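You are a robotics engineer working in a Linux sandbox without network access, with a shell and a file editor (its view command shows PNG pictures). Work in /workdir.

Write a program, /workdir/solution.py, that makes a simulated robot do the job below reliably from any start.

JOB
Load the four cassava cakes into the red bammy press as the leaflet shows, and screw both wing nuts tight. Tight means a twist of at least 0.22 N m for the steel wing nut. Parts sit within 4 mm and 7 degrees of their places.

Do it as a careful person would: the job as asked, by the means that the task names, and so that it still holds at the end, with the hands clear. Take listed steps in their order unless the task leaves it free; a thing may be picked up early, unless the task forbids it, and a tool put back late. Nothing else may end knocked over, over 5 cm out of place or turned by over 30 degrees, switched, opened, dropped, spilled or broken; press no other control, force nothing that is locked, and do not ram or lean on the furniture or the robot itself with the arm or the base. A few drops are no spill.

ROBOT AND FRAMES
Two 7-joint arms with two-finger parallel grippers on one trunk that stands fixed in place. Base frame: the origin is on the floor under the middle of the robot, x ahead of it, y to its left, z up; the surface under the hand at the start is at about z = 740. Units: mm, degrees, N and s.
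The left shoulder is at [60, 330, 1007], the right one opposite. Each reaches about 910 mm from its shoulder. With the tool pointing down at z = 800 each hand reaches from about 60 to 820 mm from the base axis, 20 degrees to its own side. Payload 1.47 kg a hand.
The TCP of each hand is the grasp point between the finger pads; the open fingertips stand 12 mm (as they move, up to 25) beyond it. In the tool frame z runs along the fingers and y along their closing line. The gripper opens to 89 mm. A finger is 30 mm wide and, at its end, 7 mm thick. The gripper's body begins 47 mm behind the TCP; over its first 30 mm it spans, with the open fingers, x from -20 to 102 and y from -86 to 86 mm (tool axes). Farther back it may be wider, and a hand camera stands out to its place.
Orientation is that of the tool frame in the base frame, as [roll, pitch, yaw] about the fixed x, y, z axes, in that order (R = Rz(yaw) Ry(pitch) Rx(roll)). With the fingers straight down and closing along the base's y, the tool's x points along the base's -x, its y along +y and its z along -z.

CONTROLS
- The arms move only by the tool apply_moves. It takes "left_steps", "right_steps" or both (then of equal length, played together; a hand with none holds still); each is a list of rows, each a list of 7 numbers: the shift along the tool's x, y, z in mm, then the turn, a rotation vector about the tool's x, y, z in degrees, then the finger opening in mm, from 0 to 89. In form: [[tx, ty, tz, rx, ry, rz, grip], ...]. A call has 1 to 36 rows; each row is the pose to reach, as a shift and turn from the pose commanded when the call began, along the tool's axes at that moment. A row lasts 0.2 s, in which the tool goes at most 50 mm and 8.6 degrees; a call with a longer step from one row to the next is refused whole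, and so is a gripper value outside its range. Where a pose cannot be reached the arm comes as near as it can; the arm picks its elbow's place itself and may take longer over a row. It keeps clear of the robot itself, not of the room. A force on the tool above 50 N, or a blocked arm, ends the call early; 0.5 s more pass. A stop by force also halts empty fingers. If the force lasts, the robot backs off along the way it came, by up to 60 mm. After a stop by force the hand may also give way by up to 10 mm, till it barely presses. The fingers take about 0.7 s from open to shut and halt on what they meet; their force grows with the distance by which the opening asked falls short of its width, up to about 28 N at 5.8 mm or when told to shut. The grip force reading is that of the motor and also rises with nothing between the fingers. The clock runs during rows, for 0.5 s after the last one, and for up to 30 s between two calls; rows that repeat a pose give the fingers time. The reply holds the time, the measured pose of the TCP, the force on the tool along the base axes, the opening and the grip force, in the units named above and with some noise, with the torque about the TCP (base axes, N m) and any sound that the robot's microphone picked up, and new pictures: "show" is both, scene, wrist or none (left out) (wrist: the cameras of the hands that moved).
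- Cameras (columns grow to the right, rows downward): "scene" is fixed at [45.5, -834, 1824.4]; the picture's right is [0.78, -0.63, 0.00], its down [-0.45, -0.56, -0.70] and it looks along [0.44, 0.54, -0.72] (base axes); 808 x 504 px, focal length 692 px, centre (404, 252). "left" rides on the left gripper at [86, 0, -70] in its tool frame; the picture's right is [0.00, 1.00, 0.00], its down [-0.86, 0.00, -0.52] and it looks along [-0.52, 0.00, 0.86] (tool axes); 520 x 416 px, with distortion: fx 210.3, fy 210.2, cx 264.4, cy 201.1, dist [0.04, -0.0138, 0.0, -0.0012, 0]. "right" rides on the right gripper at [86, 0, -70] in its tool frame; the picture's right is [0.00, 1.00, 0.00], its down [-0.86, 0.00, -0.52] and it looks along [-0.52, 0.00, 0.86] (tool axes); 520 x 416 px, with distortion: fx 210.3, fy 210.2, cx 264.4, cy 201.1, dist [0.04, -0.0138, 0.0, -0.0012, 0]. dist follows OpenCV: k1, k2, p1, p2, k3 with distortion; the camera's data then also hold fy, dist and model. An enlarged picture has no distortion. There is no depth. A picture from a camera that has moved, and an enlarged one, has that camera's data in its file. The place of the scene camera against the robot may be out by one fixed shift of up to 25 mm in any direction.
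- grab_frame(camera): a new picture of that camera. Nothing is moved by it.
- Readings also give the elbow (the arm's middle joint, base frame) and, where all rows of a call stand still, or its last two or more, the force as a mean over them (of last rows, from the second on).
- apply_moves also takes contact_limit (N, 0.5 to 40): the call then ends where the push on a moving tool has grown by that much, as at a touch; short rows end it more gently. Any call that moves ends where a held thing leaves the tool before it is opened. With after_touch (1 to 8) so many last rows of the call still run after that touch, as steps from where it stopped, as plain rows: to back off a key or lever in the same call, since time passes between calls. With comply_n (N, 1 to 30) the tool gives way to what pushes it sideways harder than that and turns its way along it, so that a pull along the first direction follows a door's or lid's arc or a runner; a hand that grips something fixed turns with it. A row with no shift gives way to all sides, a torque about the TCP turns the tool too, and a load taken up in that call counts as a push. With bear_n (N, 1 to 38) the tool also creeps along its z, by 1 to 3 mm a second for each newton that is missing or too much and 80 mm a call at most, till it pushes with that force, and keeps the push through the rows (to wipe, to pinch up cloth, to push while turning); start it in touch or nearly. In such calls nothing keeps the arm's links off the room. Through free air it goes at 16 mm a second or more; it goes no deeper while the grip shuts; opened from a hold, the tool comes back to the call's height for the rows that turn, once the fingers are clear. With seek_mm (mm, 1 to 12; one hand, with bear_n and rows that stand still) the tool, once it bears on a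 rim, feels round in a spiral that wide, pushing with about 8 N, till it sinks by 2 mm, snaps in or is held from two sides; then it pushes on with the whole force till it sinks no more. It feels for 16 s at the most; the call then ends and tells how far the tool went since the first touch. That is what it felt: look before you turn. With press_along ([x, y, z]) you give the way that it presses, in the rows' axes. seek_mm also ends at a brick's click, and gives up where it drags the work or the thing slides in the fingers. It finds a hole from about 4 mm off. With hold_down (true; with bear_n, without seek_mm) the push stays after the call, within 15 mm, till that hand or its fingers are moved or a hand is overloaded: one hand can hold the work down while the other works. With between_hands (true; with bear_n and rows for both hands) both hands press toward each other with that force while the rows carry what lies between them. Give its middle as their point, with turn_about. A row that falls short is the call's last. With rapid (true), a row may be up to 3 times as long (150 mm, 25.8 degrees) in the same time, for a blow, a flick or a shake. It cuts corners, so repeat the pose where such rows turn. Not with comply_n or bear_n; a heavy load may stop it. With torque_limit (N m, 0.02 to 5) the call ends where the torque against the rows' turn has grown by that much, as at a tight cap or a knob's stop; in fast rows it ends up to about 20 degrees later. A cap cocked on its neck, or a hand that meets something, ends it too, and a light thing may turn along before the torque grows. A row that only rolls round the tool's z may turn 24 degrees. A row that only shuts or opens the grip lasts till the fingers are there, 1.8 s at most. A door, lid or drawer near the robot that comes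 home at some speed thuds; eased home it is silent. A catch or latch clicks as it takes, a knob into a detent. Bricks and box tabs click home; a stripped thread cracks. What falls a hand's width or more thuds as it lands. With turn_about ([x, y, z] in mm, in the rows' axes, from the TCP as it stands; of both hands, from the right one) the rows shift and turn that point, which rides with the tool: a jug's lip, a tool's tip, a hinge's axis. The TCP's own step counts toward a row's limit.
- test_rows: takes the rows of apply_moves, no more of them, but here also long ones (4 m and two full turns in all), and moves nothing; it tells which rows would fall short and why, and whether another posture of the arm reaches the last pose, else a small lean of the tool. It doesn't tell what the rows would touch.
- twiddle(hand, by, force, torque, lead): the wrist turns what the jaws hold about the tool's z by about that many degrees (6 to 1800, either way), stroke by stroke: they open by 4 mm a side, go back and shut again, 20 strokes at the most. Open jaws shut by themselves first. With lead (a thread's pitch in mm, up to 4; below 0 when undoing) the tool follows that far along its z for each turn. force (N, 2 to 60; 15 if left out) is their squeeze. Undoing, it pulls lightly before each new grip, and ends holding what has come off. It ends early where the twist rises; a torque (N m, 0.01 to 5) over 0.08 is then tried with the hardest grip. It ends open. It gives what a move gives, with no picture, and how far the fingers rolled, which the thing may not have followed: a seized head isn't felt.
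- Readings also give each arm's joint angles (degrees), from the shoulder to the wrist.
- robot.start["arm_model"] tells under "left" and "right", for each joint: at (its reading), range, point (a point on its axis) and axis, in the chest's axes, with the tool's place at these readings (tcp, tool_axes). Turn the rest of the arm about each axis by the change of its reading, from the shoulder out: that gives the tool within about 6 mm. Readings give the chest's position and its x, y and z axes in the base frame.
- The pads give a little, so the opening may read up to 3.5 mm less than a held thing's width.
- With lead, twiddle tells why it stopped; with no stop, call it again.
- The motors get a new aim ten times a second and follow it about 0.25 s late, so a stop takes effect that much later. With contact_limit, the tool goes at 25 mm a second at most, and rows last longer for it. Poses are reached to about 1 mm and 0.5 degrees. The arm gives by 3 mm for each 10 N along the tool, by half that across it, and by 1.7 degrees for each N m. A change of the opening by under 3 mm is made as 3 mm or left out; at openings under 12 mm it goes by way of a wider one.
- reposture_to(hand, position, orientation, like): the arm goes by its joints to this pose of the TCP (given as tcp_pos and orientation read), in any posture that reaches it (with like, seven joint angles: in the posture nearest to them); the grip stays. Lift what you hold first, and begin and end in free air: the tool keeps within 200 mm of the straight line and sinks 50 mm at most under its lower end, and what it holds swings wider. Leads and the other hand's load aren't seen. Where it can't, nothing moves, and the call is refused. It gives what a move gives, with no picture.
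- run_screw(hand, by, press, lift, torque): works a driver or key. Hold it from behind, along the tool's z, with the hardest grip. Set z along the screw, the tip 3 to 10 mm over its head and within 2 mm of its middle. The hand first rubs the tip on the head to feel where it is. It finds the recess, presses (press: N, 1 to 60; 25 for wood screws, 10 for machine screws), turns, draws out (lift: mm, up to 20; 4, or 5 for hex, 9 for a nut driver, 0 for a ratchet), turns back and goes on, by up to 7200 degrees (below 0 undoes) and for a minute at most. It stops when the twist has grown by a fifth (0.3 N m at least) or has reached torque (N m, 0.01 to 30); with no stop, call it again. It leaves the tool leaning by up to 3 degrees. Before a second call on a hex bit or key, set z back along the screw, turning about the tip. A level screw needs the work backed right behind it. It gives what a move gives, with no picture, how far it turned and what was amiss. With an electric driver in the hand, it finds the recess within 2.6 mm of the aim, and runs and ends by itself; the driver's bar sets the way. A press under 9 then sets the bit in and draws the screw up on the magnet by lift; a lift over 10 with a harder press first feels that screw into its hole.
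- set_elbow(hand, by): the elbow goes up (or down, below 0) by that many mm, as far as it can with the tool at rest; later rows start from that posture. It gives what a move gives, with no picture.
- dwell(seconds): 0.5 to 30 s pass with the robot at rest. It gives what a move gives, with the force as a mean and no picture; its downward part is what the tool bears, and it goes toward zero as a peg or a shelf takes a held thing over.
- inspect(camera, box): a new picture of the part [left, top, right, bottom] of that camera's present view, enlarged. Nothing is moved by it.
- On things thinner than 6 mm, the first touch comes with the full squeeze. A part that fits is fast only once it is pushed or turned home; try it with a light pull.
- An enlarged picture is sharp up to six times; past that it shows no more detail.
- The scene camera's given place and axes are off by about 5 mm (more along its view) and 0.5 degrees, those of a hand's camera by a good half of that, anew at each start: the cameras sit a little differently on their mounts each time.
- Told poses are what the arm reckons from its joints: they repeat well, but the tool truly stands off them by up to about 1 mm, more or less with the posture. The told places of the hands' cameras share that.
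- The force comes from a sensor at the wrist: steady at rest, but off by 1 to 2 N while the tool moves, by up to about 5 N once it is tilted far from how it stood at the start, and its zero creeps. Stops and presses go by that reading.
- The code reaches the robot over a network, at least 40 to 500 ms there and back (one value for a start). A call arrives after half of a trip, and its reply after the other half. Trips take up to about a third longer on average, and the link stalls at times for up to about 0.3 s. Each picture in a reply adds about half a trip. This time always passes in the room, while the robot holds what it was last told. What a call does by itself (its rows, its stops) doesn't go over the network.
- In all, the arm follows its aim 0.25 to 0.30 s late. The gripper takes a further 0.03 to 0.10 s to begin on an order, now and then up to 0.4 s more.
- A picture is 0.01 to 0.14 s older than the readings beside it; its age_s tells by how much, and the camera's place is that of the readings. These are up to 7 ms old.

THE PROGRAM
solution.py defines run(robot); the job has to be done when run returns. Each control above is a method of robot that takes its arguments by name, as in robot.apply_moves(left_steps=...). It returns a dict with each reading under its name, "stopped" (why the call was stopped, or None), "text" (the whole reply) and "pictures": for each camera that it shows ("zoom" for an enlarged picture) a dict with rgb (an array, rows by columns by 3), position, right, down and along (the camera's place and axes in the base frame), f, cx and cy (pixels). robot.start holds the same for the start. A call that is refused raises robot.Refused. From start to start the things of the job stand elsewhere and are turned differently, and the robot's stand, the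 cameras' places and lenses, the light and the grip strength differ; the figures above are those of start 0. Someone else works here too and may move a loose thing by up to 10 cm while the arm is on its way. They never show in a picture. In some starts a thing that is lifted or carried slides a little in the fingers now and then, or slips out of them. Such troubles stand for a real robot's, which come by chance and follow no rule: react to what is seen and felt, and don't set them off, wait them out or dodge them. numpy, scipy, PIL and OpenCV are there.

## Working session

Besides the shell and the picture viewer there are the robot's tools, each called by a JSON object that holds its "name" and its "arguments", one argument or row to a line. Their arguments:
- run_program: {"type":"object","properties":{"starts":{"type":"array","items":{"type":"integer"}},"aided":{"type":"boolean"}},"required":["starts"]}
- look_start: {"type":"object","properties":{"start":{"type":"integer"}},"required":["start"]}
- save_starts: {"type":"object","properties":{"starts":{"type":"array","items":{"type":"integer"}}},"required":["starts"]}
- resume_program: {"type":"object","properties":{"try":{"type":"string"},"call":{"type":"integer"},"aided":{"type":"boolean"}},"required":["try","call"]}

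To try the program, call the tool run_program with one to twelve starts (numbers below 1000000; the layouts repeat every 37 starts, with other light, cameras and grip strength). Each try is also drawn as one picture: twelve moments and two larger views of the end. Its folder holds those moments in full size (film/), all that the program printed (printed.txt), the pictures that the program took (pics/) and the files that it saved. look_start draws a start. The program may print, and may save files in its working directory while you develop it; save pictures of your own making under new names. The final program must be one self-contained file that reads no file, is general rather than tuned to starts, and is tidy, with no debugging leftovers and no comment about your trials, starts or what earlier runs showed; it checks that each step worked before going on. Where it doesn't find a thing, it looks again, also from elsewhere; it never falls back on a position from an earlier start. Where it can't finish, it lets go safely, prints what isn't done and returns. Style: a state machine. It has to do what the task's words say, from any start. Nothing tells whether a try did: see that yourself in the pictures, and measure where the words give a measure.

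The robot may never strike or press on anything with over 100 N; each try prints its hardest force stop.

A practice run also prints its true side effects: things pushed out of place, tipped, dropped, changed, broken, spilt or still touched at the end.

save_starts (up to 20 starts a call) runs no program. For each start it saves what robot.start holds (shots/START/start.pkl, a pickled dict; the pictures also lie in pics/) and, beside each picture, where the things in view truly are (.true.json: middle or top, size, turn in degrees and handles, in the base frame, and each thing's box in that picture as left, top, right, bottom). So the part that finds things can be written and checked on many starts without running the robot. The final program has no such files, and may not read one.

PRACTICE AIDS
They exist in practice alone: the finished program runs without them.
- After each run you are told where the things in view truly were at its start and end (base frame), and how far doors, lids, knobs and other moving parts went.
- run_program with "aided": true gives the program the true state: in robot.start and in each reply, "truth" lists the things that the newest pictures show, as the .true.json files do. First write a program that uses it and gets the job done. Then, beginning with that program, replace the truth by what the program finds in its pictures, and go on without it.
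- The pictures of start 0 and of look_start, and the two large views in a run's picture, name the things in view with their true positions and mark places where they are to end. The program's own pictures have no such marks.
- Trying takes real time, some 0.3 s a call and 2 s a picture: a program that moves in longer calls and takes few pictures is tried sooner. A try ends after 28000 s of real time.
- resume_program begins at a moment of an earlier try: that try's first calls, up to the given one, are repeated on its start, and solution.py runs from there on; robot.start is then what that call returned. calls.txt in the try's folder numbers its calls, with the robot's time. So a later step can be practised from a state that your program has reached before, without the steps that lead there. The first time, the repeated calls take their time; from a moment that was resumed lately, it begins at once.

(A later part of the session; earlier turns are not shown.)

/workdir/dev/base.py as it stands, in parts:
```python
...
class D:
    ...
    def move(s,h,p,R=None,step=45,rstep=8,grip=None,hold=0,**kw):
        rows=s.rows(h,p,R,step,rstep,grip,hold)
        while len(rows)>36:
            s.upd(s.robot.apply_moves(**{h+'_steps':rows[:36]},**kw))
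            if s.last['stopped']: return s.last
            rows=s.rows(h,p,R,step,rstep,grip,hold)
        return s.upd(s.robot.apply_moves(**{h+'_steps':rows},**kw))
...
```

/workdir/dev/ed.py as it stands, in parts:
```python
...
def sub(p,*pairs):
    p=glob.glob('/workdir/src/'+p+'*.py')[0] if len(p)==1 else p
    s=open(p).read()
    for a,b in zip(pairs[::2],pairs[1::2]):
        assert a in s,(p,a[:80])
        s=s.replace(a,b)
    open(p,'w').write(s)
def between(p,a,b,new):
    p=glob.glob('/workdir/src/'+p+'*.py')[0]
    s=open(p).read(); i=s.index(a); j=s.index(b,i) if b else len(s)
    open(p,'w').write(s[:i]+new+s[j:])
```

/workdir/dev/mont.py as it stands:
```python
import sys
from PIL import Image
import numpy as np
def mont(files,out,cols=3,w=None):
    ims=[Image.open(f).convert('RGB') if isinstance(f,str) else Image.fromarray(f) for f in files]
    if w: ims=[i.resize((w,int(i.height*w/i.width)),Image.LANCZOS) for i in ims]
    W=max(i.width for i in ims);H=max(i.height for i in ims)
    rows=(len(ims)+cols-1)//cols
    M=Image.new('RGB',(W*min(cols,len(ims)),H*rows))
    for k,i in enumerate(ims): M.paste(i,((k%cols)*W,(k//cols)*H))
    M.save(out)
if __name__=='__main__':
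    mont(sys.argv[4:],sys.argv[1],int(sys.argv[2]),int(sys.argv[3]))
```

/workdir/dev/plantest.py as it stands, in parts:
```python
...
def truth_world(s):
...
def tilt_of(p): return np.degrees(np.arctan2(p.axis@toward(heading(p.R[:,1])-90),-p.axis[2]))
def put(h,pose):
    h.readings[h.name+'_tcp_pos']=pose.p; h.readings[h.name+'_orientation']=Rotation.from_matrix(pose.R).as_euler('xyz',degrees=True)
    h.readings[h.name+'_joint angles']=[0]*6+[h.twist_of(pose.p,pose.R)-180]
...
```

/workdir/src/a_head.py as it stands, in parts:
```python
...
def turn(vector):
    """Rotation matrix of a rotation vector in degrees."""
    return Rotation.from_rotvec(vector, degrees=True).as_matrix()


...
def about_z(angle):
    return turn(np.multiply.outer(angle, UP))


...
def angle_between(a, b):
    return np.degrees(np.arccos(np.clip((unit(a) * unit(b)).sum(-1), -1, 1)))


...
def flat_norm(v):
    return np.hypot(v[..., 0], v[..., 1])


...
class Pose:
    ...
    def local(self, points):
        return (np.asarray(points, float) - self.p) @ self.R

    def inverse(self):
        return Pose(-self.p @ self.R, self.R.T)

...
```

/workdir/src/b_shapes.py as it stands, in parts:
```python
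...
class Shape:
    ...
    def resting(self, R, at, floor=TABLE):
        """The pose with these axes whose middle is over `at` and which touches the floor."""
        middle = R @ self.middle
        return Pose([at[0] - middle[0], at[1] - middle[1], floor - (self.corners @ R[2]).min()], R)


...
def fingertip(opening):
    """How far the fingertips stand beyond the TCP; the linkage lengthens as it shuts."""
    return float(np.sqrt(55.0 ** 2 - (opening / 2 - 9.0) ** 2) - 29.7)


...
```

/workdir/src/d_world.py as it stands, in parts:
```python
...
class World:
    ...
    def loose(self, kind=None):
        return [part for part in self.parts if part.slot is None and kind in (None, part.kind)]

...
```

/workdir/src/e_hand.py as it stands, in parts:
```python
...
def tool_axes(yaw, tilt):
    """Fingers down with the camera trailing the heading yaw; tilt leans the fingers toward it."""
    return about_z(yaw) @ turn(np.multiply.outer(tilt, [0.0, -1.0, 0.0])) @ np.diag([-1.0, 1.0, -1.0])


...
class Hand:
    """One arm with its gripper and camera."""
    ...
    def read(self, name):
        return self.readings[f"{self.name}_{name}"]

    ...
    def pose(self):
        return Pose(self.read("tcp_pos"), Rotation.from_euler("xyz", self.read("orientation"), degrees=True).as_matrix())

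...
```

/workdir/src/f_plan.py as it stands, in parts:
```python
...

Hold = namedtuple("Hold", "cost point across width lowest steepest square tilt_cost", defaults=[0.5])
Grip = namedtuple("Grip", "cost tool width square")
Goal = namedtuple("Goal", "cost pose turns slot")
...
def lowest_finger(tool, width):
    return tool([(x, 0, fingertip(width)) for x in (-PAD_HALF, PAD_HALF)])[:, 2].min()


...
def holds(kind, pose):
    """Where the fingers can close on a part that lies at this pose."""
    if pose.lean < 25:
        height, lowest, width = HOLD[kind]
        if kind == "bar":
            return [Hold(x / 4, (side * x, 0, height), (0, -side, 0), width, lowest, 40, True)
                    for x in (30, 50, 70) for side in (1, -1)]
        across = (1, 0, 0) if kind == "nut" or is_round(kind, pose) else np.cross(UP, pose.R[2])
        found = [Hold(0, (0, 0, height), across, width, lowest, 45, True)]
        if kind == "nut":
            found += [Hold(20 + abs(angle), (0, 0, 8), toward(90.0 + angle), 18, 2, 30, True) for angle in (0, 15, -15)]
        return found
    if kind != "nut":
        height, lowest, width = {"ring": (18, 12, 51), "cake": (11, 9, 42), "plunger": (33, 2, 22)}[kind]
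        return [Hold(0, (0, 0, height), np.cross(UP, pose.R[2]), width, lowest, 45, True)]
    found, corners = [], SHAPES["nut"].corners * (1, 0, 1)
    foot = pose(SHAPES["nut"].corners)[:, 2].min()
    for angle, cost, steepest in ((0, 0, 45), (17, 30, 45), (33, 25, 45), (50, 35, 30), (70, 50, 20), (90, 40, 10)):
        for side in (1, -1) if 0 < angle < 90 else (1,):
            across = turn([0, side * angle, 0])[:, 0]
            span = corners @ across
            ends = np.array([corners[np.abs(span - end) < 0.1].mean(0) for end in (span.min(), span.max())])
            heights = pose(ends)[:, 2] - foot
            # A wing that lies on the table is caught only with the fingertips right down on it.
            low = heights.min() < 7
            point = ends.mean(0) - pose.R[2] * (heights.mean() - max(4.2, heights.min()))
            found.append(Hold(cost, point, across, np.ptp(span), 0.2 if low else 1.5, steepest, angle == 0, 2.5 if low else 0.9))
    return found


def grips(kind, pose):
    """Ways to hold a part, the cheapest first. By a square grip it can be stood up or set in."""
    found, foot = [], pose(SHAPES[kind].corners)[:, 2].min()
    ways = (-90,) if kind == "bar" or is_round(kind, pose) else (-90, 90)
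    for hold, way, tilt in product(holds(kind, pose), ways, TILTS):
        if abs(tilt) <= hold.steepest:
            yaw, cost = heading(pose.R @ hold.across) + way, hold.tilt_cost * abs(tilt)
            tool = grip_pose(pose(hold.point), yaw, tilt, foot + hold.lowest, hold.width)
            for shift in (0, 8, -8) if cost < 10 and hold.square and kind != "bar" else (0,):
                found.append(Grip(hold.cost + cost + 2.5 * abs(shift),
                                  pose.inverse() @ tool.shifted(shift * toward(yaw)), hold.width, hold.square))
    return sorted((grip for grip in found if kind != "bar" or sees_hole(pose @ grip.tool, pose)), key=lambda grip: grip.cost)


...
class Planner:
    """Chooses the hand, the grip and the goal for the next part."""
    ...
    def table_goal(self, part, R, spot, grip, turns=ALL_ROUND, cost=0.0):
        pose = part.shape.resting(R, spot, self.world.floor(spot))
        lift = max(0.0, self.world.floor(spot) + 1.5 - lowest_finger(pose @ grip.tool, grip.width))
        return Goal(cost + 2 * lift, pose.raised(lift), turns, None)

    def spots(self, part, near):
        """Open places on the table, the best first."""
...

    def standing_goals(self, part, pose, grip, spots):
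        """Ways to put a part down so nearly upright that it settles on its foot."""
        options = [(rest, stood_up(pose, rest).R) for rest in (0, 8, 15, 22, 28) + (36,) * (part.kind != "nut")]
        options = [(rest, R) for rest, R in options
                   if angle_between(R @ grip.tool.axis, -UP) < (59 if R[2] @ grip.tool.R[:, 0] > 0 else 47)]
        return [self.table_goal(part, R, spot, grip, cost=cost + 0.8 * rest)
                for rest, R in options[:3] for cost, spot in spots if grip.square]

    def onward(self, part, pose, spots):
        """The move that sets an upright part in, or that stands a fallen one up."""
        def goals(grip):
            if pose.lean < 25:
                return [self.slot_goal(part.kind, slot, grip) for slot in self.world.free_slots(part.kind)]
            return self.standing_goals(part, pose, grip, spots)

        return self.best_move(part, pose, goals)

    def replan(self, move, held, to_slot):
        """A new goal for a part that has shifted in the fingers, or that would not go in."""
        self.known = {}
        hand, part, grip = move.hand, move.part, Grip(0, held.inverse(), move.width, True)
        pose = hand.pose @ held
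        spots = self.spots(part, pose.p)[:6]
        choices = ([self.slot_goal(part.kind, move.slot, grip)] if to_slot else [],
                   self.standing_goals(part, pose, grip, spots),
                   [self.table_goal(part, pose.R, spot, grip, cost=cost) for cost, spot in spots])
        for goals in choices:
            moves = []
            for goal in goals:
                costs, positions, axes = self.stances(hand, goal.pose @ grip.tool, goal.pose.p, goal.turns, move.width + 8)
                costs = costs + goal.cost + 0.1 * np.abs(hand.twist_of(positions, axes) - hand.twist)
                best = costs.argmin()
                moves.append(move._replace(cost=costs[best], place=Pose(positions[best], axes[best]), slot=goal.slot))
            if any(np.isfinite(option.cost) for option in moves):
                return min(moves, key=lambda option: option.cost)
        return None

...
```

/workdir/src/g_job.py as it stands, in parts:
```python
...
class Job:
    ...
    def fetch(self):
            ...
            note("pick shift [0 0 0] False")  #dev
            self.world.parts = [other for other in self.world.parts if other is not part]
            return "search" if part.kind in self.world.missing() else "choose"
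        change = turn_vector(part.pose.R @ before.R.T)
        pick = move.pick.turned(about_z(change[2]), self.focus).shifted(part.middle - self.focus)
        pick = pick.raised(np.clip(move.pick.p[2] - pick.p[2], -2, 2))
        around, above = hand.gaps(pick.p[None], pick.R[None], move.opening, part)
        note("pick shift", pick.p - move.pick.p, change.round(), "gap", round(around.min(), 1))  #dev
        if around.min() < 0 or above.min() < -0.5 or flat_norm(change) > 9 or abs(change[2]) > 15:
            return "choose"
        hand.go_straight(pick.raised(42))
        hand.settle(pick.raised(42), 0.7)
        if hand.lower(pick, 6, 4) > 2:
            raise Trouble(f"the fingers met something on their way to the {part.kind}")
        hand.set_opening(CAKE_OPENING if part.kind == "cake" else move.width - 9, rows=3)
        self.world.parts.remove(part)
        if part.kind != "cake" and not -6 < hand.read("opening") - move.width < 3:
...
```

```bash
cd /workdir && cat dev/exp_nut.py && cat dev/devsol.py && cat dev/harness.py && cat dev/plantest.py && cat dev/ed.py && cat solution.py | head -30
```

```text
def EXP(job):
    import itertools
    job.survey(); w=job.world; hand=job.hands[1]; nut=SHAPES['nut']
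    part=max(w.loose('nut'),key=lambda p:p.middle[1]); w.parts=[p for p in w.parts if p.kind!='nut' or p is part]
    job.planner.known={}; spot=[s for c,s in job.planner.spots(part,np.array([450.,100,740])) if flat_distance(s,hand.shoulder)<560 and flat_distance(s,hand.shoulder)>400][0]
    R=about_z(heading(spot-hand.shoulder)+60-heading(part.pose.axis))@part.pose.R
    job.planner.hands=[hand]
    job.move=job.planner.best_move(part,part.pose,lambda g:[job.planner.table_goal(part,R,spot,g,np.zeros(1))]); st='fetch'
    while st!='choose': st=getattr(job,st)()
    V=[(0,14,5,.2),(0,20,5,.2),(0,7,5,.2),(33,0,5,.5),(0,14,5,-1),(0,0,0,-1),(50,0,5,.5),(0,10,10,-.5),(33,8,5,0),(90,0,0,.5)]
    for k,(ang,side,tilt,lowest) in enumerate(V*3):
        part=min(w.loose('nut'),key=lambda p:flat_distance(p.middle,spot)); 
        def plan():
            pose=part.pose; roll=np.degrees(np.arcsin(pose.R[2,0])); sg=1 if roll>0 else -1
            a,s,t=(ang,side,tilt) if pose.lean<105 and abs(roll)>10 else (0,0,38 if pose.lean>105 and k%2 else 0)
            corners=nut.corners*(1,0,1); across=turn([0,-sg*a,0])[:,0]; span=corners@across
            ends=np.array([corners[np.abs(span-e)<.3].mean(0) for e in(span.min(),span.max())]); width=np.ptp(span)
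            opts=[]
            for way in(-90,90):
                Rt=tool_axes(heading(pose.R@across)+way,float(t)); 
                if a<80 and Rt[:,0]@pose.axis<0: continue
                up=np.sign(Rt[:,1]@(pose.R@across))*sg
                Rt=Rt@turn([-s*up,0,0])
                if (Rt[:,1]*up)[2]<-1e-6: Rt=Rt@turn([2*s*up,0,0])
                c=pose(ends.mean(0))
                if t>30: tool=grip_pose(c,heading(pose.R@across)+way,t,740.2,width)
                else:
                    tool=Pose(c-20*Rt[:,2],Rt); pts=np.vstack([q[1] for q in finger_solids(width)])
                    tool=tool.shifted(Rt[:,2]*(tool(pts)[:,2].min()-740-(lowest if s or a or roll>10 else .5))/-Rt[2,2])
                opts.append((float(hand.slack(tool.p,tool.R)),way,tool))
            return max(opts)[2],width,(a,s,t,round(pose.lean),round(roll))
        try:
            tool,width,tag=plan(); hand.travel(tool.raised(70),width+14); job.robot.dwell(seconds=4)
            part.sharpness=0; view=hand.look(part.middle,95); w.observe(view); part=min(w.loose('nut'),key=lambda p:flat_distance(p.middle,spot))
            tool,width,tag=plan(); hand.travel(tool.raised(60),width+14)
            hand.go_straight(tool.raised(30)); hand.settle(tool.raised(30),.5); hand.lower(tool,6,3); hand.follow([tool]); z0=hand.pose.p[2]
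            hand.set_opening(width-9,3); o1,f1,dz=hand.read('opening'),hand.read('gripper_force'),hand.pose.p[2]-z0
            draw(hand.look(part.middle,40),nut,part.pose)
            up=hand.pose.raised(30); down=hand.pose; hand.follow(straight(hand.pose,up,10)+[up]*4); o2,f2=hand.read('opening'),hand.read('gripper_force')
            note('TRIAL',tag,'low',lowest,'zerr',round(z0-tool.p[2],1),'w',round(width,1),o1,f1,'dz',round(dz,1),'lifted',o2,f2)
            if f2>5:
                if tag[3]>105:
                    held=down.inverse()@part.pose; P=nut.resting(stood_up(part.pose,90).R,part.middle)@held.inverse()
                    if tag[2]>30: P=P.raised(max(0,741.5-lowest_finger(P,width))) if P.lean>122 else down
                    else: P=P.raised(max(0,741.5-lowest_finger(P,width)))
                    hand.go_straight(P.raised(25)); down=P
                hand.lower(down.raised(.5),3,2)
            hand.set_opening(width+12); hand.go_straight(hand.pose.raised(65),12)
            part.sharpness=0; w.observe(hand.look(part.middle,95))
        except (Trouble,ValueError) as e:
            note('TRIAL trouble',e); hand.set_opening(70); hand.follow(straight(hand.pose,hand.pose.raised(40),10))
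        if not w.loose('nut'):
            job.focus,job.lost=spot,'nut'; job.search()
import sys; sys.path.insert(0,'/workdir/dev')
import harness
from harness import *
sources(globals()); harness.NS=globals()
RESUME=None
ONLY=None
if ONLY:
    Job.next_kind=lambda self: next((k for k in ONLY.split(',') if self.world.free_slots(k)),None)
    Job.screw=lambda self: None
    Job.finish=lambda self: print('left',[k for k in ONLY.split(',') if self.world.free_slots(k)])
def run(robot):
    robot=Spy(robot)
    if RESUME:
        old,state=restore(RESUME)
        fresh=Job.__new__(Job); r=type('R',(),{'start':old.hands[0].readings})(); Job.__init__(fresh,r)
        for k,v in vars(fresh).items():
            if not hasattr(old,k): setattr(old,k,v)
        for h,g in zip(old.hands,fresh.hands):
            h.parking=g.parking
            for k,v in vars(g).items():
                if not hasattr(h,k): setattr(h,k,v)
        for p in old.world.parts:
            if not hasattr(p,'propped'): p.propped=False
        old.run(state)
    else: Job(robot).run()
    print('real',round(time.time()-robot.t0),round(robot.real),'calls',robot.n)
"""dev only: wraps the robot, logs calls, exposes truth"""
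import glob,time,pickle,sys,traceback,os,io
import numpy as np, cv2
np.set_printoptions(precision=2,suppress=True,linewidth=220)
SPY=[None]
def sources(ns,upto='z'):
    for f in sorted(glob.glob('/workdir/src/*.py')):
        if f.split('/')[-1][0]<=upto: exec(compile(open(f).read(),f,'exec'),ns)
def note(*a):
    if SPY[0]: SPY[0].log('#',*a)
LAST=[None]
def draw(v,shape,pose,screens=(),again=False):
    if not SPY[0]: return
    im=LAST[0] if again and LAST[0] is not None else v.rgb.copy(); LAST[0]=im
    P,_=v.visible(shape,pose,screens)
    for u in v.project(pose(P)): cv2.circle(im,(int(u[0]*16),int(u[1]*16)),20,(0,255,255) if again else (0,255,0),-1,cv2.LINE_AA,4)
    os.makedirs('dbg',exist_ok=True); cv2.imwrite(f'dbg/{SPY[0].n:03d}.jpg',im[...,::-1])
NS={}
class P(pickle.Pickler):
    def persistent_id(s,o):
        if isinstance(o,Spy): return ('robot',)
        if isinstance(o,type) and NS.get(o.__name__) is o: return ('cls',o.__name__)
        if isinstance(o,NS['View']): return ('none',)
        if isinstance(o,NS['Shape']):
            for k,v in NS['SHAPES'].items():
                if v is o: return ('shape',k)
        if isinstance(o,dict) and 'rgb' in o: return ('none',)
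class U(pickle.Unpickler):
    def persistent_load(s,i):
        return {'robot':lambda:SPY[0],'cls':lambda:NS[i[1]],'none':lambda:None,'shape':lambda:NS['SHAPES'][i[1]]}[i[0]]()
def stage(job,state):
    s=SPY[0]; s.log('==',state,f'real {time.time()-s.t0:.0f}')
    job.planner.known={}
    os.makedirs('st',exist_ok=True)
    with open(f'st/{s.n:03d}_{state}.pkl','wb') as f: P(f).dump(job)
def restore(path):
    job=U(open(path,'rb')).load(); n,state=os.path.basename(path)[:-4].split('_',1)
    if SPY[0]: SPY[0].n=int(n)
    return job,state
class Spy:
    def __init__(s,robot):
        s._r=robot; s.start=robot.start; s.Refused=robot.Refused; s.n=0; s.f=open('log.txt','w',buffering=1); s.seen=[]; s.t0=time.time(); s.real=0; SPY[0]=s
    def log(s,*a): print(f'[{s.n}]',*a,file=s.f)
    def __getattr__(s,name):
        fn=getattr(s._r,name)
        def call(**kw):
            t=time.time()
            try: r=fn(**kw)
            except s.Refused as e: s.log('REFUSED',name,e); raise
            s.real+=time.time()-t; s.n+=1
            h='left' if ('left_steps' in kw or kw.get('hand')=='left' or kw.get('camera')=='left') else 'right'
            if 'truth' in r: s.seen=r['truth']
            o={k:v for k,v in kw.items() if not k.endswith('_steps') and k not in('hand','camera','position','orientation','like','press_along')}
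            if name=='inspect':
                s.log(h[0],'inspect',kw['box'])
                if s.seen:
                    with open('truth.txt','a') as f: print(s.n,[(t['name'].split()[-1],t['centre'],t['yaw'],t['tilt']) for t in s.seen],file=f)
                return r
            n=len(kw.get(h+'_steps',[])); g=kw[h+'_steps'][-1][6] if n else ''
            if h+'_tcp_pos' in r:
                s.log(h[0],name[:5],n,o or '',f"t{r['clock']:.0f}",r[h+'_tcp_pos'],r[h+'_orientation'],'F',r[h+'_force'],'op',g and round(g,1),r[h+'_opening'],r[h+'_gripper_force'],'q',[round(a) for a in r[h+'_joint angles']],(r.get('stopped') or '')[:150], *(['SOUND',r[k]] for k in r if 'sound' in k))
            if name in('twiddle','run_screw') or 'seek_mm' in kw: s.log('   ',{k:v for k,v in r.items() if not k.startswith(('left','right','chest','pictures','text','truth'))},'T',r[h+'_torque'])
            return r
        return call
exec(open('/workdir/dev/sets.py').read())
def truth_world(s):
    th={}
    for c in ('scene','left','right'):
        for t in json.load(open(f'/workdir/shots/{s}/pics/000_{c}.true.json'))['things']: th[t['name']+str(t['centre'])]=t
    st=pickle.load(open(f'/workdir/shots/{s}/start.pkl','rb')); w=World()
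    px,py=PRESS[s]; w.fixtures['press']=Pose([px,py,740],about_z(90.)); w.fixtures['leaflet']=Pose([px+203,py,740],about_z(-90.))
    for t in th.values():
        k=KIND.get(t['name']); c=np.array(t['centre'])
        if k=='tray': w.fixtures['tray']=Pose([c[0],c[1],740],about_z(t['yaw']))
        elif k and k!='leaflet':
            R=about_z(t['yaw'] if k in('nut','bar') else 0.)@turn([t['tilt'],0,0])
            w.parts.append(Part(k,SHAPES[k].resting(R,c,t['foot_top_z'][0])))
    return w,st
def scene_press(s):
    st=pickle.load(open(f'/workdir/shots/{s}/start.pkl','rb')); v=View(st['pictures']['scene'])
    red=top_view([v],lambda r,g,b:r>1.7*np.maximum(g,b),758)
    p,sc=best_rectangle(red,*PLATE_HALF,[90.]); p=p.p
    return min([592,662],key=lambda a:abs(a-p[0])),min([-71,-141,-212,-283],key=lambda a:abs(a-p[1]))
import os
if not os.path.exists('/workdir/dev/press.pkl'): pickle.dump({s:scene_press(s) for s in range(20)},open('/workdir/dev/press.pkl','wb'))
PRESS=pickle.load(open('/workdir/dev/press.pkl','rb'))
def tilt_of(p): return np.degrees(np.arctan2(p.axis@toward(heading(p.R[:,1])-90),-p.axis[2]))
def put(h,pose):
    h.readings[h.name+'_tcp_pos']=pose.p; h.readings[h.name+'_orientation']=Rotation.from_matrix(pose.R).as_euler('xyz',degrees=True)
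    h.readings[h.name+'_joint angles']=[0]*6+[h.twist_of(pose.p,pose.R)-180]
def simulate(w,st):
    rd=dict(st); hands=[Hand(None,n,rd,w) for n in('right','left')]; pl=Planner(w,hands); out=[]; tmax=0
    for h in hands: put(h,h.parking)
    for kind in COUNT:
        n=0
        while len(w.seated(kind))<COUNT[kind] and w.loose(kind):
            t=time.time(); m=pl.plan(kind); tmax=max(tmax,time.time()-t); n+=1
            if m is None or n>9: out.append(f'STUCK {kind}'); break
            p=m.part; g=p.pose.inverse()@m.pick; h=m.hand; tag=''
            for o in hands:
                if o is not h: put(o,o.parking)
            try:
                h.way(h.pose,m.pick.raised(HOVER),m.opening,None); put(h,m.pick); w.parts.remove(p)
                up=RIM[kind]+22-(m.place@g.inverse()).p[2] if m.slot is not None else 50
                wy=h.way(m.pick,m.place.raised(up),m.width,g.local(skin(p.shape.solids,12))); tag=f'^{max(q.p[2] for q in wy)-m.pick.p[2]:.0f}'
            except Trouble as e: tag='!NOWAY'
            if p not in w.parts: w.parts.append(p)
            put(h,m.place.raised(HOVER)); new=m.place@g.inverse()
            if m.slot is not None: p.slot=m.slot; p.pose=Pose([*new.p[:2],FOOT[kind] if kind!='nut' else 840],new.R)
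            else: p.pose=p.shape.resting(stood_up(new).R if new.lean<30 else new.R,new(p.shape.middle))
            out.append(f"{p.kind[0]}{h.name[0].upper()}{'>'+str(m.slot) if m.slot is not None else '>T'}({tilt_of(m.pick):.0f}{'' if abs(tilt_of(m.pick)-tilt_of(m.place))<1 else '/%.0f'%tilt_of(m.place)}){m.cost:.0f}{tag}")
    return ' '.join(out)+f' tmax {tmax:.1f}'
if __name__=='__main__':
    for s in (map(int,sys.argv[1:]) if sys.argv[1:] else range(20)):
        print(s,PRESS[s],simulate(*truth_world(s)),flush=True)
import glob
def sub(p,*pairs):
    p=glob.glob('/workdir/src/'+p+'*.py')[0] if len(p)==1 else p
    s=open(p).read()
    for a,b in zip(pairs[::2],pairs[1::2]):
        assert a in s,(p,a[:80])
        s=s.replace(a,b)
    open(p,'w').write(s)
def between(p,a,b,new):
    p=glob.glob('/workdir/src/'+p+'*.py')[0]
    s=open(p).read(); i=s.index(a); j=s.index(b,i) if b else len(s)
    open(p,'w').write(s[:i]+new+s[j:])
import sys; sys.path.insert(0,'/workdir/dev')
import harness
from harness import *
sources(globals()); harness.NS=globals()
RESUME=None
ONLY=None
if ONLY:
    Job.next_kind=lambda self: next((k for k in ONLY.split(',') if self.world.free_slots(k)),None)
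    Job.screw=lambda self: None
    Job.finish=lambda self: print('left',[k for k in ONLY.split(',') if self.world.free_slots(k)])
def run(robot):
    robot=Spy(robot)
    if RESUME:
        old,state=restore(RESUME)
        fresh=Job.__new__(Job); r=type('R',(),{'start':old.hands[0].readings})(); Job.__init__(fresh,r)
        for k,v in vars(fresh).items():
            if not hasattr(old,k): setattr(old,k,v)
        for h,g in zip(old.hands,fresh.hands):
            h.parking=g.parking
            for k,v in vars(g).items():
                if not hasattr(h,k): setattr(h,k,v)
        for p in old.world.parts:
            if not hasattr(p,'propped'): p.propped=False
        old.run(state)
    else: Job(robot).run()
    print('real',round(time.time()-robot.t0),round(robot.real),'calls',robot.n)
exec(open('/workdir/dev/exp_nut.py').read())
def run(robot): EXP(Job(Spy(robot)))
```

```bash
cd /workdir && cat dev/lib.py dev/sm.sh dev/lg.sh dev/tr.py; ls runs | tr '\n' ' '; nproc; df -h . | tail -1
```

```text
import glob,json,pickle,sys,time
import numpy as np
from PIL import Image
np.set_printoptions(precision=2,suppress=True,linewidth=200)
for _f in sorted(glob.glob('/workdir/src/*.py')): exec(compile(open(_f).read(),_f,'exec'))
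sys.path.insert(0,'/workdir/dev')
from mont import mont
def load(path):
    path=path[:-4] if path.endswith('.png') else path
    d=json.load(open(path+'.json')); d['rgb']=np.array(Image.open(path+'.png').convert('RGB')); return d
def overlay(v,shape,pose,im=None,col=(0,255,0),k=1,screens=()):
    im=cv2.resize(v.rgb,None,fx=k,fy=k,interpolation=cv2.INTER_CUBIC) if im is None else im
    P,_=v.visible(shape,pose,screens)
    for u in (v.project(pose(P))+.5)*k-.5: cv2.circle(im,(int(u[0]*16),int(u[1]*16)),14,col,-1,cv2.LINE_AA,4)
    return im
import harness; harness.NS=globals()
def zooms(R):
    ns=[int(l[1:l.index(']')]) for l in open(R+'/log.txt') if ' inspect ' in l]
    return dict(zip(ns[::-1],sorted(glob.glob(R+'/pics/*_zoom.png'),key=lambda f:int(os.path.basename(f).split('_')[0]))[::-1]))
def state_before(R,n):
    fs=[f for f in sorted(glob.glob(R+'/st/*.pkl'),key=os.path.getmtime) if int(os.path.basename(f).split('_')[0])<n]
    return harness.restore(fs[-1])[0]
def viewof(R,n,job=None):
    job=job or state_before(R,n); pic=load(zooms(R)[n]); pose=None
    import re
    name=None
    for l in open(R+'/log.txt'):
        k=int(l[1:l.index(']')])
        if k==n and ' inspect ' in l: name=l.split()[1]
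    for l in open(R+'/log.txt'):
        k=int(l[1:l.index(']')])
        m=re.match(r'\[\d+\] '+name+r' .* t\d+ (\[.*?\]) (\[.*?\]) F .* op \S* (\S+) ',l)
        if m and k<n: pose=Pose(eval(m[1]),Rotation.from_euler('xyz',eval(m[2]),degrees=True).as_matrix()); op=float(m[3])
    h=[h for h in job.hands if h.name[0]==name][0]
    v=View(pic,h.correction,[(Shape(finger_solids(op)+PALM),pose)]); v.tool=pose; v.opening=op
    return v
import os
class Stop(Exception): pass
IMS=[]
def note(*a): print('   ',*a)
def draw(v,shape,pose,screens=(),again=False):
    im=overlay(v,shape,pose,IMS.pop() if again and IMS else None,(0,255,255) if again else (0,255,0),1,screens); IMS.append(im)
def readings_at(R,n):
    import re
    out={}
    for l in open(R+'/log.txt'):
        m=re.match(r'\[(\d+)\] ([lr]) .* t\d+ (\[.*?\]) (\[.*?\]) F .* op \S* (\S+) (\S+) q (\[.*?\])',l)
        if m and int(m[1])<n:
            h='left' if m[2]=='l' else 'right'
            out.update({h+'_tcp_pos':eval(m[3]),h+'_orientation':eval(m[4]),h+'_opening':float(m[5]),h+'_gripper_force':float(m[6]),h+'_joint angles':eval(m[7])})
    return out
def mock(R,n):
    """the job as it was before inspect call n; inspect gives the saved pictures, a move raises Stop"""
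    job=state_before(R,n); Z=zooms(R); k=[n]
    class Rb:
        Refused=KeyError
        def inspect(s,**kw):
            if k[0] not in Z: raise Stop()
            k[0]+=1; return {'pictures':{'zoom':load(Z[k[0]-1])}}
        def apply_moves(s,**kw): raise Stop()
    job.robot=Rb()
    for h in job.hands: h.robot=job.robot
    job.hands[0].readings.update(readings_at(R,n))
    return job
def calls(R,pat):
    import re
    return [int(l[1:l.index(']')]) for l in open(R+'/log.txt') if re.search(pat,l)]
def sheet(name,cols=4,w=400):
    ims=[cv2.resize(i,(w,w*4//5),interpolation=cv2.INTER_AREA) for i in IMS]
    while len(ims)%cols: ims.append(ims[0]*0)
    Image.fromarray(np.vstack([np.hstack(ims[i:i+cols]) for i in range(0,len(ims),cols)])).save('/workdir/view/'+name+'.png')
#!/bin/bash
# compact summary: moves, troubles, odd values
for d in /workdir/runs/$1*; do echo "== $d"; python - $d <<'P'
import sys,re
L=open(sys.argv[1]+'/log.txt').read().splitlines(); out=[]
for l in L:
    m=re.match(r'\[(\d+)\] (.*)',l)
    if not m: continue
    n,t=m.groups(); w=t.split()
    if t.startswith('# move'): out.append(f"\n{n} {w[2]} {w[3][0]}{w[4][0]} c{w[5]} "+re.sub(r'\.\d*|\s+(?=\s)','',t[t.index('['):t.index(']')+1]).replace('[ ','[')+' '+' '.join(t[t.index(']')+1:].split()).replace('tilt ','t'))
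    elif t.startswith('# held'): 
        v=[float(x) for x in t[t.index('[')+1:t.index(']')].split()]
        if float(w[2])<0.7 or max(map(abs,v))>3 or float(w[-1])>3: out.append(f"held@{n}:{w[2]},{[round(x) for x in v]},{w[-1]}")
    elif t.startswith('# target'):
        v=[float(x) for x in t[t.index('[')+1:t.index(']')].split()]
        if float(w[2])<0.6 or max(map(abs,v))>2: out.append(f"tgt@{n}:{w[2]},{[round(x,1) for x in v]}")
    elif t.startswith('# in slot'):
        if float(w[5])<0.75 or (w[3]=='cake' and float(w[5])<0.87): out.append(f"slot@{n}:{w[3]}{w[4]},{w[5]}")
    elif t.startswith('# pick shift'):
        v=[float(x) for x in t[t.index('[')+1:t.index(']')].split()]
        if max(map(abs,v))>3 or 'False' in t: out.append(f"pick@{n}:{[round(x) for x in v]}{'False' if 'False' in t else ''}")
    elif t.startswith('# lowered') or t.startswith('# sought'):
        v=[float(x) for x in t[t.index('[')+1:t.index(']')].split()]
        if v[2]>1.5 or 'sought' in t: out.append(f"{w[1]}@{n}{[round(x,1) for x in v]}")
    elif t.startswith('# missing'): out.append(f"\n{n} "+t[2:t.index(']')+1])
    elif t.startswith('# nut'): 
        if float(w[3])<0.75: out.append(f"nutq@{n}:{w[3]}")
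    elif t.startswith('# turned'): out.append(f"turn@{n}:{w[2]}/{w[4]}{w[5][0]}")
    elif t.startswith('# calibrated'):
        if w[3]!='True': out.append(t)
    elif t.startswith(('# stud','# wiggled','# TROUBLE','REFUSED','# new goal','# nudged','# set down','# LIMIT')): out.append(f"@{n} {t.lstrip('# ')[:110]};")
    elif t.startswith('==') and w[1] in('search','nudge','review'): out.append(f"{w[1].upper()}@{n}")
    if 'SOUND' in t: out.append(f"@{n} "+t[t.index('SOUND'):][:80])
    if ' repos ' in t: out.append('untangle')
print(' '.join(out))
P
done
#!/bin/bash
# notes-only view of a log: lg.sh run [from]
f=/workdir/runs/$1*/log.txt
grep -E '^\[[0-9]+\] (#|REF|   )|stopped|SOUND|repos' $f | awk -v n=${2:-0} '{k=substr($1,2,length($1)-2)+0} k>=n' | sed -E 's/stopped in row ([0-9]+) \((left|right) hand\): the force on the tool changed.*/TOUCH r\1/' | cut -c1-${3:-200}
# tr.py RUN n [n...] : true parts at these inspect calls
import sys,glob
R=glob.glob('/workdir/runs/'+sys.argv[1]+'*')[0]
T={int(l.split()[0]):eval(l.split(' ',1)[1]) for l in open(R+'/truth.txt')}
kinds=[a for a in sys.argv[2:] if not a.isdigit()]
for n in [int(a) for a in sys.argv[2:] if a.isdigit()]:
    k=min(T,key=lambda k:(abs(k-n),k))
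    print(k,' '.join(f"{a[0]}({c[0]:.0f},{c[1]:.0f},{c[2]:.0f}"+(f" t{t}" if t else '')+")" for a,c,y,t in sorted(T[k]) if (a in kinds if kinds else a not in('leaflet',))))
002_start0 003_start11 004_start11 005_start11 006_start11 007_start11 008_start0 008_start3 009_start2 010_start12 010_start13 010_start14 010_start15 010_start16 010_start17 010_start2 010_start47 010_start6 010_start8 011_start13 011_start15 012_start0 013_start0 014_start0 015_start0 016_start0 017_start0 018_start0 019_start2 020_start13 020_start14 020_start3 020_start6 021_start38 021_start40 021_start45 021_start46 021_start50 021_start51 021_start54 021_start56 022_start46 022_start48 022_start49 022_start50 022_start51 022_start88 023_start44 023_start49 2
/dev/vda        252G  2.3G   79G   3% /
```

```bash
cd /workdir
for d in runs/022_*; do echo "== $d"; grep -E '# (move|pick shift|set down|held|TROUBLE|missing)' $d/log.txt | cut -c1-130 | awk '{printf "%s | ", $0} /# (set down|TROUBLE|missing)/{print ""}' | sed -E 's/ +/ /g' | cut -c1-900 | head -8; done 2>&1 | head -70
```

```text
== runs/022_start46
[36] # missing [] b[ 441 -101]0 r[607 234]0 p[726 -59]0 r[704 78]0 p[508 121]0 n[684 210]92 r[556 304]0 r[669 297]0 c[ 650 -394]0 | 
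[36] # move nut left None 64 [683.66 210.03 748.93] 92 tilt 10 54 | [38] # pick shift [ 0.02 -0.09 0. ] [1. 3. 0.] gap 5.4 | [43] # held 0.86 131 [-1.57 -0.55 0.93] lean 25.4 | [45] # set down: left -0.3 | 
[48] # move nut right 0 2 [368.05 80.03 751.4 ] 0 tilt 0 0 | [51] # pick shift [-0.73 0.74 0. ] [-0. 0. 0.] gap 12.0 | [56] # held 0.84 131 [-1.11 0.43 0.4 ] lean 0.9 | [63] # move nut right None 36 [ 747.77 -317.84 748.98] 88 tilt 0 0 | [65] # pick shift [ 0.26 -0.5 0. ] [-2. 2. -1.] gap 12.0 | [70] # held 0.88 136 [-0.88 0.6 0.89] lean 91.0 | [72] # set down: left -0.1 | 
[75] # move nut right None 76 [ 445.34 -528.64 748.82] 93 tilt 10 55 | [77] # pick shift [-0.12 -0.22 0. ] [ 0. -0. -0.] gap 12.0 | [82] # held 0.87 143 [-0.05 -0.25 1.33] lean 24.8 | [84] # set down: left -0.2 | 
[87] # move nut right 1 10 [ 445.76 -525.44 751.4 ] 0 tilt 0 0 | [90] # pick shift [-0.51 0.35 0. ] [-0. -0. -0.] gap 12.0 | [95] # held 0.85 136 [-0.62 -0.01 0.5 ] lean 0.7 | 
== runs/022_start48
[34] # missing [] b[ 387 -177]0 r[707 73]0 r[590 166]0 p[686 -72]0 n[ 513 -105]92 r[431 261]0 p[800 137]0 c[ 527 -453]0 c[ 600 -4 | 
[34] # move nut right 0 12 [ 740.33 -350.64 751.4 ] 0 tilt 0 0 | [38] # pick shift [-0.46 -0.72 0. ] [ 0. -0. -1.] gap 12.0 | [43] # held 0.82 131 [-0.86 -0.28 0.37] lean 0.9 | [51] # move nut left None 70 [ 513.28 -105.28 749.04] 92 tilt 0 2 | [55] # pick shift [1.9 0.12 0. ] [-1. 1. -0.] gap 11.4 | [61] # held 0.73 131 [ 3.03 -1.87 0.4 ] lean 86.3 | [63] # set down: left 0.1 | 
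[66] # move nut left None 50 [437.19 -52.27 749.11] 91 tilt 5 58 | [68] # pick shift [-0.09 -1.54 0. ] [ 1. -0. -2.] gap 12.0 | [71] # TROUBLE the fingers missed the nut | 
[75] # missing [] | 
[75] # move nut left None 88 [437.58 -53.58 749.04] 91 tilt 5 58 | [77] # pick shift [-0.33 -0.74 0. ] [-0. -3. -2.] gap 12.0 | [81] # TROUBLE the fingers missed the nut | 
[83] # move nut right None 49 [377.63 93.93 749.04] 93 tilt 10 55 | [86] # pick shift [0 0 0] False | [88] # missing [] | 
[88] # move nut left None 98 [436.79 -54.4 748.97] 88 tilt 20 40 | [92] # pick shift [0.5 0.49 0. ] [ 2. -2. -2.] gap 12.0 | [97] # TROUBLE the fingers missed the nut | 
[101] # missing [] | 
== runs/022_start49
[35] # missing [] b[ 466 -232]0 p[ 676 -151]0 r[626 41]0 r[441 61]0 r[462 174]0 r[666 145]0 p[665 -49]0 n[716 -4]90 c[ 530 -508 | 
[35] # move nut right 1 9 [ 717.58 -394.78 751.4 ] 0 tilt 0 0 | [39] # pick shift [ 0.17 -1.24 0. ] [ 0. -0. -1.] gap 12.0 | [44] # held 0.87 136 [-0.25 0.3 1.48] lean 0.1 | [49] # move nut left None 56 [716.5 -3.94 748.99] 90 tilt 10 10 | [53] # pick shift [-0.9 -1.5 0. ] [-0. 1. -1.] gap 4.3 | [58] # held 0.83 136 [-1.26 0.16 0.74] lean 90.2 | [60] # set down: left 0.6 | 
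[63] # move nut left None 49 [352.27 -65.95 749.05] 91 tilt 5 58 | [65] # pick shift [ 0.36 -0.05 0. ] [ 0. 0. -1.] gap 12.0 | [68] # TROUBLE the fingers missed the nut | 
[72] # missing [] | 
[72] # move nut left None 46 [358.33 -64.69 748.1 ] 123 tilt 0 33 | [75] # pick shift [-0.39 0.42 0. ] [-1. -1. 0.] gap 12.0 | [81] # held 0.82 135 [-1.03 0.99 1.02] lean 89.2 | [83] # set down: left 0.6 | 
[86] # move nut right None 49 [355.22 -61.59 748.77] 89 tilt 5 56 | [89] # pick shift [3.01 2.34 0. ] [-1. 2. -1.] gap 12.0 | [92] # TROUBLE the fingers missed the nut | 
[96] # missing [] | 
[96] # move nut right None 88 [359.87 -58.05 748.95] 91 tilt 5 58 | [98] # pick shift [ 0.11 -0.07 0. ] [ 0. 1. -0.] gap 12.0 | [101] # TROUBLE the fingers missed the nut | 
== runs/022_start50
[35] # missing [] b[ 532 -153]0 r[678 69]0 r[554 127]0 r[613 206]0 p[ 782 -100]0 p[766 28]0 p[751 180]0 r[708 275]0 c[ 695 -474] | 
[35] # move nut right 0 11 [ 778.54 -328.45 751.4 ] 0 tilt 5 5 | [38] # pick shift [0.38 2.25 0. ] [ 0. 0. -1.] gap 12.0 | [43] # held 0.82 136 [-0.37 -0.16 1.16] lean 0.4 | [48] # move nut left None 77 [853.83 146.99 748.98] 89 tilt 45 45 | [51] # pick shift [ 1.63 -0.15 0. ] [ 7. -5. -0.] gap 12.0 | [51] # move nut left None 149 [855.45 146.83 749.38] 92 tilt 30 31 | [53] # pick shift [-0.09 -0.1 0. ] [-8. 7. -0.] gap 12.0 | [53] # move nut left None 114 [855.38 146.73 749.19] 90 tilt 30 30 | [56] # pick shift [-0.31 0.27 0. ] [ 0. -1. 0.] gap 2.3 | [62] # held 0.81 122 [-0.44 -0.49 0.63] lean 89.3 | [64] # set down: left 0.5 | 
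[67] # move nut left None 49 [395.24 -18.54 748.86] 89 tilt 5 56 | [69] # pick shift [0.19 0.36 0. ] [-1. 1. 1.] gap 12.0 | [73] # TROUBLE the fingers missed the nut | 
[77] # missing ['ring'] | 
[77] # move nut left None 87 [395.3 -15.29 749.02] 91 tilt 5 58 | [79] # pick shift [-0.23 0.27 0. ] [-1. 0. 1.] gap 12.0 | [82] # TROUBLE the fingers missed the nut | 
[86] # missing ['ring'] | 
[86] # move nut right None 116 [395.92 -11.99 749.01] 91 tilt 30 39 | [90] # pick shift [-1.74 0.42 0. ] [18. -4. 2.] gap 12.0 | [90] # move nut left None 90 [394.21 -11.71 749.04] 84 tilt 20 42 | [93] # pick shift [2.65 1.12 0. ] [ 3. -4. -1.] gap 12.0 | [96] # TROUBLE the fingers missed the nut | 
[100] # missing ['ring'] | 
== runs/022_start51
[33] # missing [] b[ 441 -225]0 r[705 25]0 r[557 151]0 p[670 -89]0 p[539 51]0 r[404 28]0 r[714 217]0 c[ 650 -526]0 c[ 573 -549] | 
[33] # move nut right None 34 [ 497.54 -471.45 749. ] 92 tilt 0 2 | [36] # pick shift [-0.97 0.15 0. ] [ 2. 2. -1.] gap 12.0 | [41] # held 0.89 136 [-0.38 -0.65 0.61] lean 87.6 | [43] # set down: left 0.1 | 
[46] # move nut left None 64 [771.58 103.01 749. ] 88 tilt 20 20 | [50] # pick shift [-2.49 -1.53 0. ] [-2. 1. -0.] gap 12.0 | [56] # held 0.92 132 [-4.28 -0.94 -0.48] lean 90.5 | [58] # set down: left -0.2 | 
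[61] # move nut right None 48 [ 412.63 -569.15 748.79] 89 tilt 5 56 | [65] # pick shift [0.4 0.6 0. ] [-3. -1. -1.] gap 12.0 | [68] # TROUBLE the fingers missed the nut | 
[72] # missing [] | 
[72] # move nut left None 55 [591.33 271.31 748.99] 91 tilt 5 58 | [75] # pick shift [-0.04 -0.17 0. ] [ 1. -0. -1.] gap 12.0 | [79] # TROUBLE the fingers missed the nut | 
[83] # missing [] | 
[83] # move nut right None 88 [ 412.94 -568.46 748.92] 91 tilt 5 58 | [86] # pick shift [-0.63 0.03 0. ] [-1. -1. 1.] gap 12.0 | [89] # TROUBLE the fingers missed the nut | 
== runs/022_start88
[35] # missing [] b[ 438 -228]0 r[701 23]0 p[667 -90]0 p[536 49]0 r[402 27]0 r[715 216]0 c[ 670 -602]0 c[ 647 -525]0 c[ 593 -62 | 
[35] # move nut right None 51 [ 494.83 -471.23 749.13] 92 tilt 5 59 | [38] # pick shift [ 0.47 -0.26 0. ] [0. 0. 1.] gap 12.0 | [43] # held 0.88 134 [-0.25 0.52 1.95] lean 24.9 | [45] # set down: left 0.7 | 
[48] # move nut right 0 0 [ 418.3 -576.86 751.4 ] 0 tilt 0 0 | [50] # pick shift [ 0.04 -0.77 0. ] [-0. -0. 0.] gap 12.0 | [55] # held 0.85 131 [-0.96 0.26 1.03] lean 1.0 | [61] # move nut left None 63 [767.8 100.2 748.98] 87 tilt 20 20 | [64] # pick shift [-0.31 0.21 0. ] [-2. 2. -1.] gap 12.0 | [69] # held 0.9 137 [-1.9 0.24 0.41] lean 91.0 | [71] # set down: left 0.4 | 
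[74] # move nut left None 53 [589.3 269.34 749.02] 92 tilt 5 59 | [76] # pick shift [-0.56 -0.81 0. ] [ 1. -2. -1.] gap 12.0 | [79] # TROUBLE the fingers missed the nut | 
[83] # missing [] | 
[83] # move nut left None 94 [593.13 272.68 749. ] 92 tilt 5 59 | [85] # pick shift [-0.13 -0.35 0. ] [ 2. -4. 1.] gap 12.0 | [88] # TROUBLE the fingers missed the nut | 
[92] # missing [] | 
[92] # move nut left None 124 [591.08 270.02 752.32] 91 tilt 30 39 | [95] # pick shift [-1.92 0.98 -1.52] [ 0. -3. 0.] gap 12.0 | [98] # TROUBLE the fingers missed the nut | 
```

```bash
cd /workdir && cp -r src /tmp/src_before_rolled && python - <<'E'
import sys; sys.path.insert(0,'dev')
from ed import *
sub('f','''Hold = namedtuple("Hold", "cost point across width lowest steepest square tilt_cost", defaults=[0.5])
Grip = namedtuple("Grip", "cost tool width square")''','''# How the tool may lean when it puts a part down: forward or back, and to the side.
LEANINGS = np.array(list(product(np.arange(-58.0, 48, 5), (0, 8, -8, 16, -16, 24, -24))))
LEANING_AXES = turn(LEANINGS[:, 1:] * (1, 0, 0)) @ tool_axes(0.0, LEANINGS[:, 0])

Hold = namedtuple("Hold", "cost point across width lowest steepest shifts tilt_cost", defaults=[(0, 8, -8), 0.5])
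Grip = namedtuple("Grip", "cost tool width")''',
'''    return tool([(x, 0, fingertip(width)) for x in (-PAD_HALF, PAD_HALF)])[:, 2].min()''',
'''    return tool([(x * PAD_HALF, y * (width / 2 + 9), fingertip(width)) for x in (1, -1) for y in (1, -1)])[:, 2].min()''',
'(0, -side, 0), width, lowest, 40, True)','(0, -side, 0), width, lowest, 40, (0,))',
'across, width, lowest, 45, True)]\n        if','across, width, lowest, 45)]\n        if',
'18, 2, 30, True)','18, 2, 30)',
'np.cross(UP, pose.R[2]), width, lowest, 45, True)]','np.cross(UP, pose.R[2]), width, lowest, 45)]',
'''    """Ways to hold a part, the cheapest first. By a square grip it can be stood up or set in."""''','''    """Ways to hold a part, the cheapest first."""''',
'''for shift in (0, 8, -8) if cost < 10 and hold.square and kind != "bar" else (0,):''','''for shift in hold.shifts if abs(tilt) <= 10 else (0,):''',
'hold.width, hold.square))','hold.width))',
'Grip(0, held.inverse(), move.width, True)','Grip(0, held.inverse(), move.width)',
'self.standing_goals(part, pose, grip, spots)','self.standing_goals(part, grip, spots)',
)
between('f','    found, corners = [], SHAPES["nut"].corners * (1, 0, 1)','def grips(','''    return nut_holds(pose)


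def nut_holds(pose):
    """Where the fingers can close on a nut that lies on its side, by their angle to its wings."""
    if abs(pose.R[2, 0]) < 0.19:
        ways = [(0, 0, 45), (90, 40, 10)] + [(side * angle, cost, steepest) for side in (1, -1) for angle, cost, steepest
                                             in ((17, 30, 45), (33, 25, 45), (50, 70, 30), (70, 80, 20))]
    else:
        # It has rolled onto a wing, whose tip gives a finger no hold; the slanted edge under it does.
        ways = [(-33 * np.sign(pose.R[2, 0]), 0, 45), (90, 40, 10)]
    found, corners = [], SHAPES["nut"].corners * (1, 0, 1)
    foot = pose(SHAPES["nut"].corners)[:, 2].min()
    for angle, cost, steepest in ways:
        across = turn([0, angle, 0])[:, 0]
        span = corners @ across
        ends = np.array([corners[np.abs(span - end) < 0.3].mean(0) for end in (span.min(), span.max())])
        heights = pose(ends)[:, 2] - foot
        low = heights.min() < 7
        point = ends.mean(0) - pose.R[2] * (heights.mean() - max(4.2, heights.min()))
        found.append(Hold(cost, point, across, np.ptp(span), 0.2 if low else 1.5, steepest,
                          (0, 5, -5) if abs(angle) < 45 else (0,), 1.5 if low else 0.9))
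    return found


''')
between('f','    def standing_goals','    def onward','''    def standing_goals(self, part, grip, spots):
        """Ways to put a part down so nearly upright that it settles on its foot."""
        axes = LEANING_AXES @ grip.tool.R.T
        rests = angle_between(axes[..., 2], UP)
        costs = 0.8 * rests + 2 * np.maximum(0, rests - 28) + 0.5 * np.abs(LEANINGS[:, 1])
        return [self.table_goal(part, axes[index], spot, grip, cost=cost + costs[index])
                for index in costs.argsort()[:4] if rests[index] < 37 for cost, spot in spots]

''')
sub('g','flat_norm(change) > 9','flat_norm(change) > 12')
E
cat > /tmp/t1.py <<'E'
exec(open('/workdir/dev/plantest.py').read().split("if __name__")[0])
w,st=truth_world(12); rd=dict(st); hands=[Hand(None,n,rd,w) for n in('right','left')]; pl=Planner(w,hands)
for h in hands: put(h,h.parking)
nut=SHAPES['nut']; part=w.loose('nut')[0]; spot=pl.spots(part,part.middle)[0][1]; print(spot)
for lean,roll in FALLEN['nut']:
  for a in (0,90,200):
    part.pose=nut.resting(about_z(a)@turn([lean,0,0])@about_z(roll),spot); pl.known={}; t=time.time()
    m=pl.onward(part,part.pose,pl.spots(part,part.middle)[:5])
    if not m: print(lean,roll,a,None); continue
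    g=part.pose.inverse()@m.pick; P=m.place@g.inverse()
    print(lean,roll,a,'cost',round(m.cost),m.hand.name,'w',round(m.width,1),'tilt',round(tilt_of(m.pick)),round(tilt_of(m.place)),'side',round(np.degrees(np.arcsin(m.place.R[2,1]))),'rest',round(P.lean),'up in nut',P.R[2],'drop',round(P(nut.corners)[:,2].min()-740,1),'finger',round(lowest_finger(m.place,m.width)-740,1),'mid in tool',g.local(nut.middle),round(time.time()-t,1))
E
python /tmp/t1.py
```

```text
[352. -62. 752.]
90 0 0 cost 43 left w 39.5 tilt 10 -53 side 0 rest 27 up in nut [-0.    0.45  0.89] drop 0.0 finger 2.7 mid in tool [-4.57  0.   20.25] 1.6
90 0 90 cost 42 left w 39.5 tilt 5 -58 side 0 rest 27 up in nut [0.   0.45 0.89] drop 0.0 finger 2.0 mid in tool [-5.08 -0.   18.55] 1.7
90 0 200 cost 38 right w 39.5 tilt 5 -58 side 0 rest 27 up in nut [-0.    0.45  0.89] drop 0.0 finger 2.0 mid in tool [-5.08  0.   18.55] 1.1
90 19 0 cost 83 left w 36.9 tilt 5 -59 side -16 rest 30 up in nut [-0.1   0.5   0.86] drop 9.5 finger 1.5 mid in tool [-1.47  2.75 17.2 ] 1.2
90 19 90 cost 81 left w 36.9 tilt 5 -59 side -16 rest 30 up in nut [-0.1   0.5   0.86] drop 9.5 finger 1.5 mid in tool [-1.47  2.75 17.2 ] 1.7
90 19 200 cost 77 right w 36.9 tilt 5 -59 side -16 rest 30 up in nut [-0.1   0.5   0.86] drop 9.5 finger 1.5 mid in tool [-1.47  2.75 17.2 ] 2.1
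90 -19 0 cost 80 right w 36.9 tilt 5 -59 side 16 rest 30 up in nut [0.1  0.5  0.86] drop 9.5 finger 1.5 mid in tool [-1.47 -2.75 17.2 ] 1.8
90 -19 90 cost 82 right w 36.9 tilt 5 -59 side 16 rest 30 up in nut [0.1  0.5  0.86] drop 9.5 finger 1.5 mid in tool [-1.47 -2.75 17.2 ] 1.7
90 -19 200 cost 81 left w 36.9 tilt 5 -59 side 16 rest 30 up in nut [0.1  0.5  0.86] drop 9.5 finger 1.5 mid in tool [-1.47 -2.75 17.2 ] 1.4
122 0 0 cost 110 right w 39.5 tilt 38 -58 side 0 rest 26 up in nut [-0.    0.44  0.9 ] drop 8.2 finger 1.5 mid in tool [ 6.93  0.   21.49] 1.1
122 0 90 cost 116 left w 39.5 tilt 30 -58 side 0 rest 34 up in nut [0.   0.56 0.83] drop 7.9 finger 1.5 mid in tool [ 6.49 -0.   20.78] 1.4
122 0 200 cost 108 right w 39.5 tilt 38 -58 side 0 rest 26 up in nut [-0.    0.44  0.9 ] drop 8.2 finger 1.5 mid in tool [ 6.93  0.   21.49] 0.8
```

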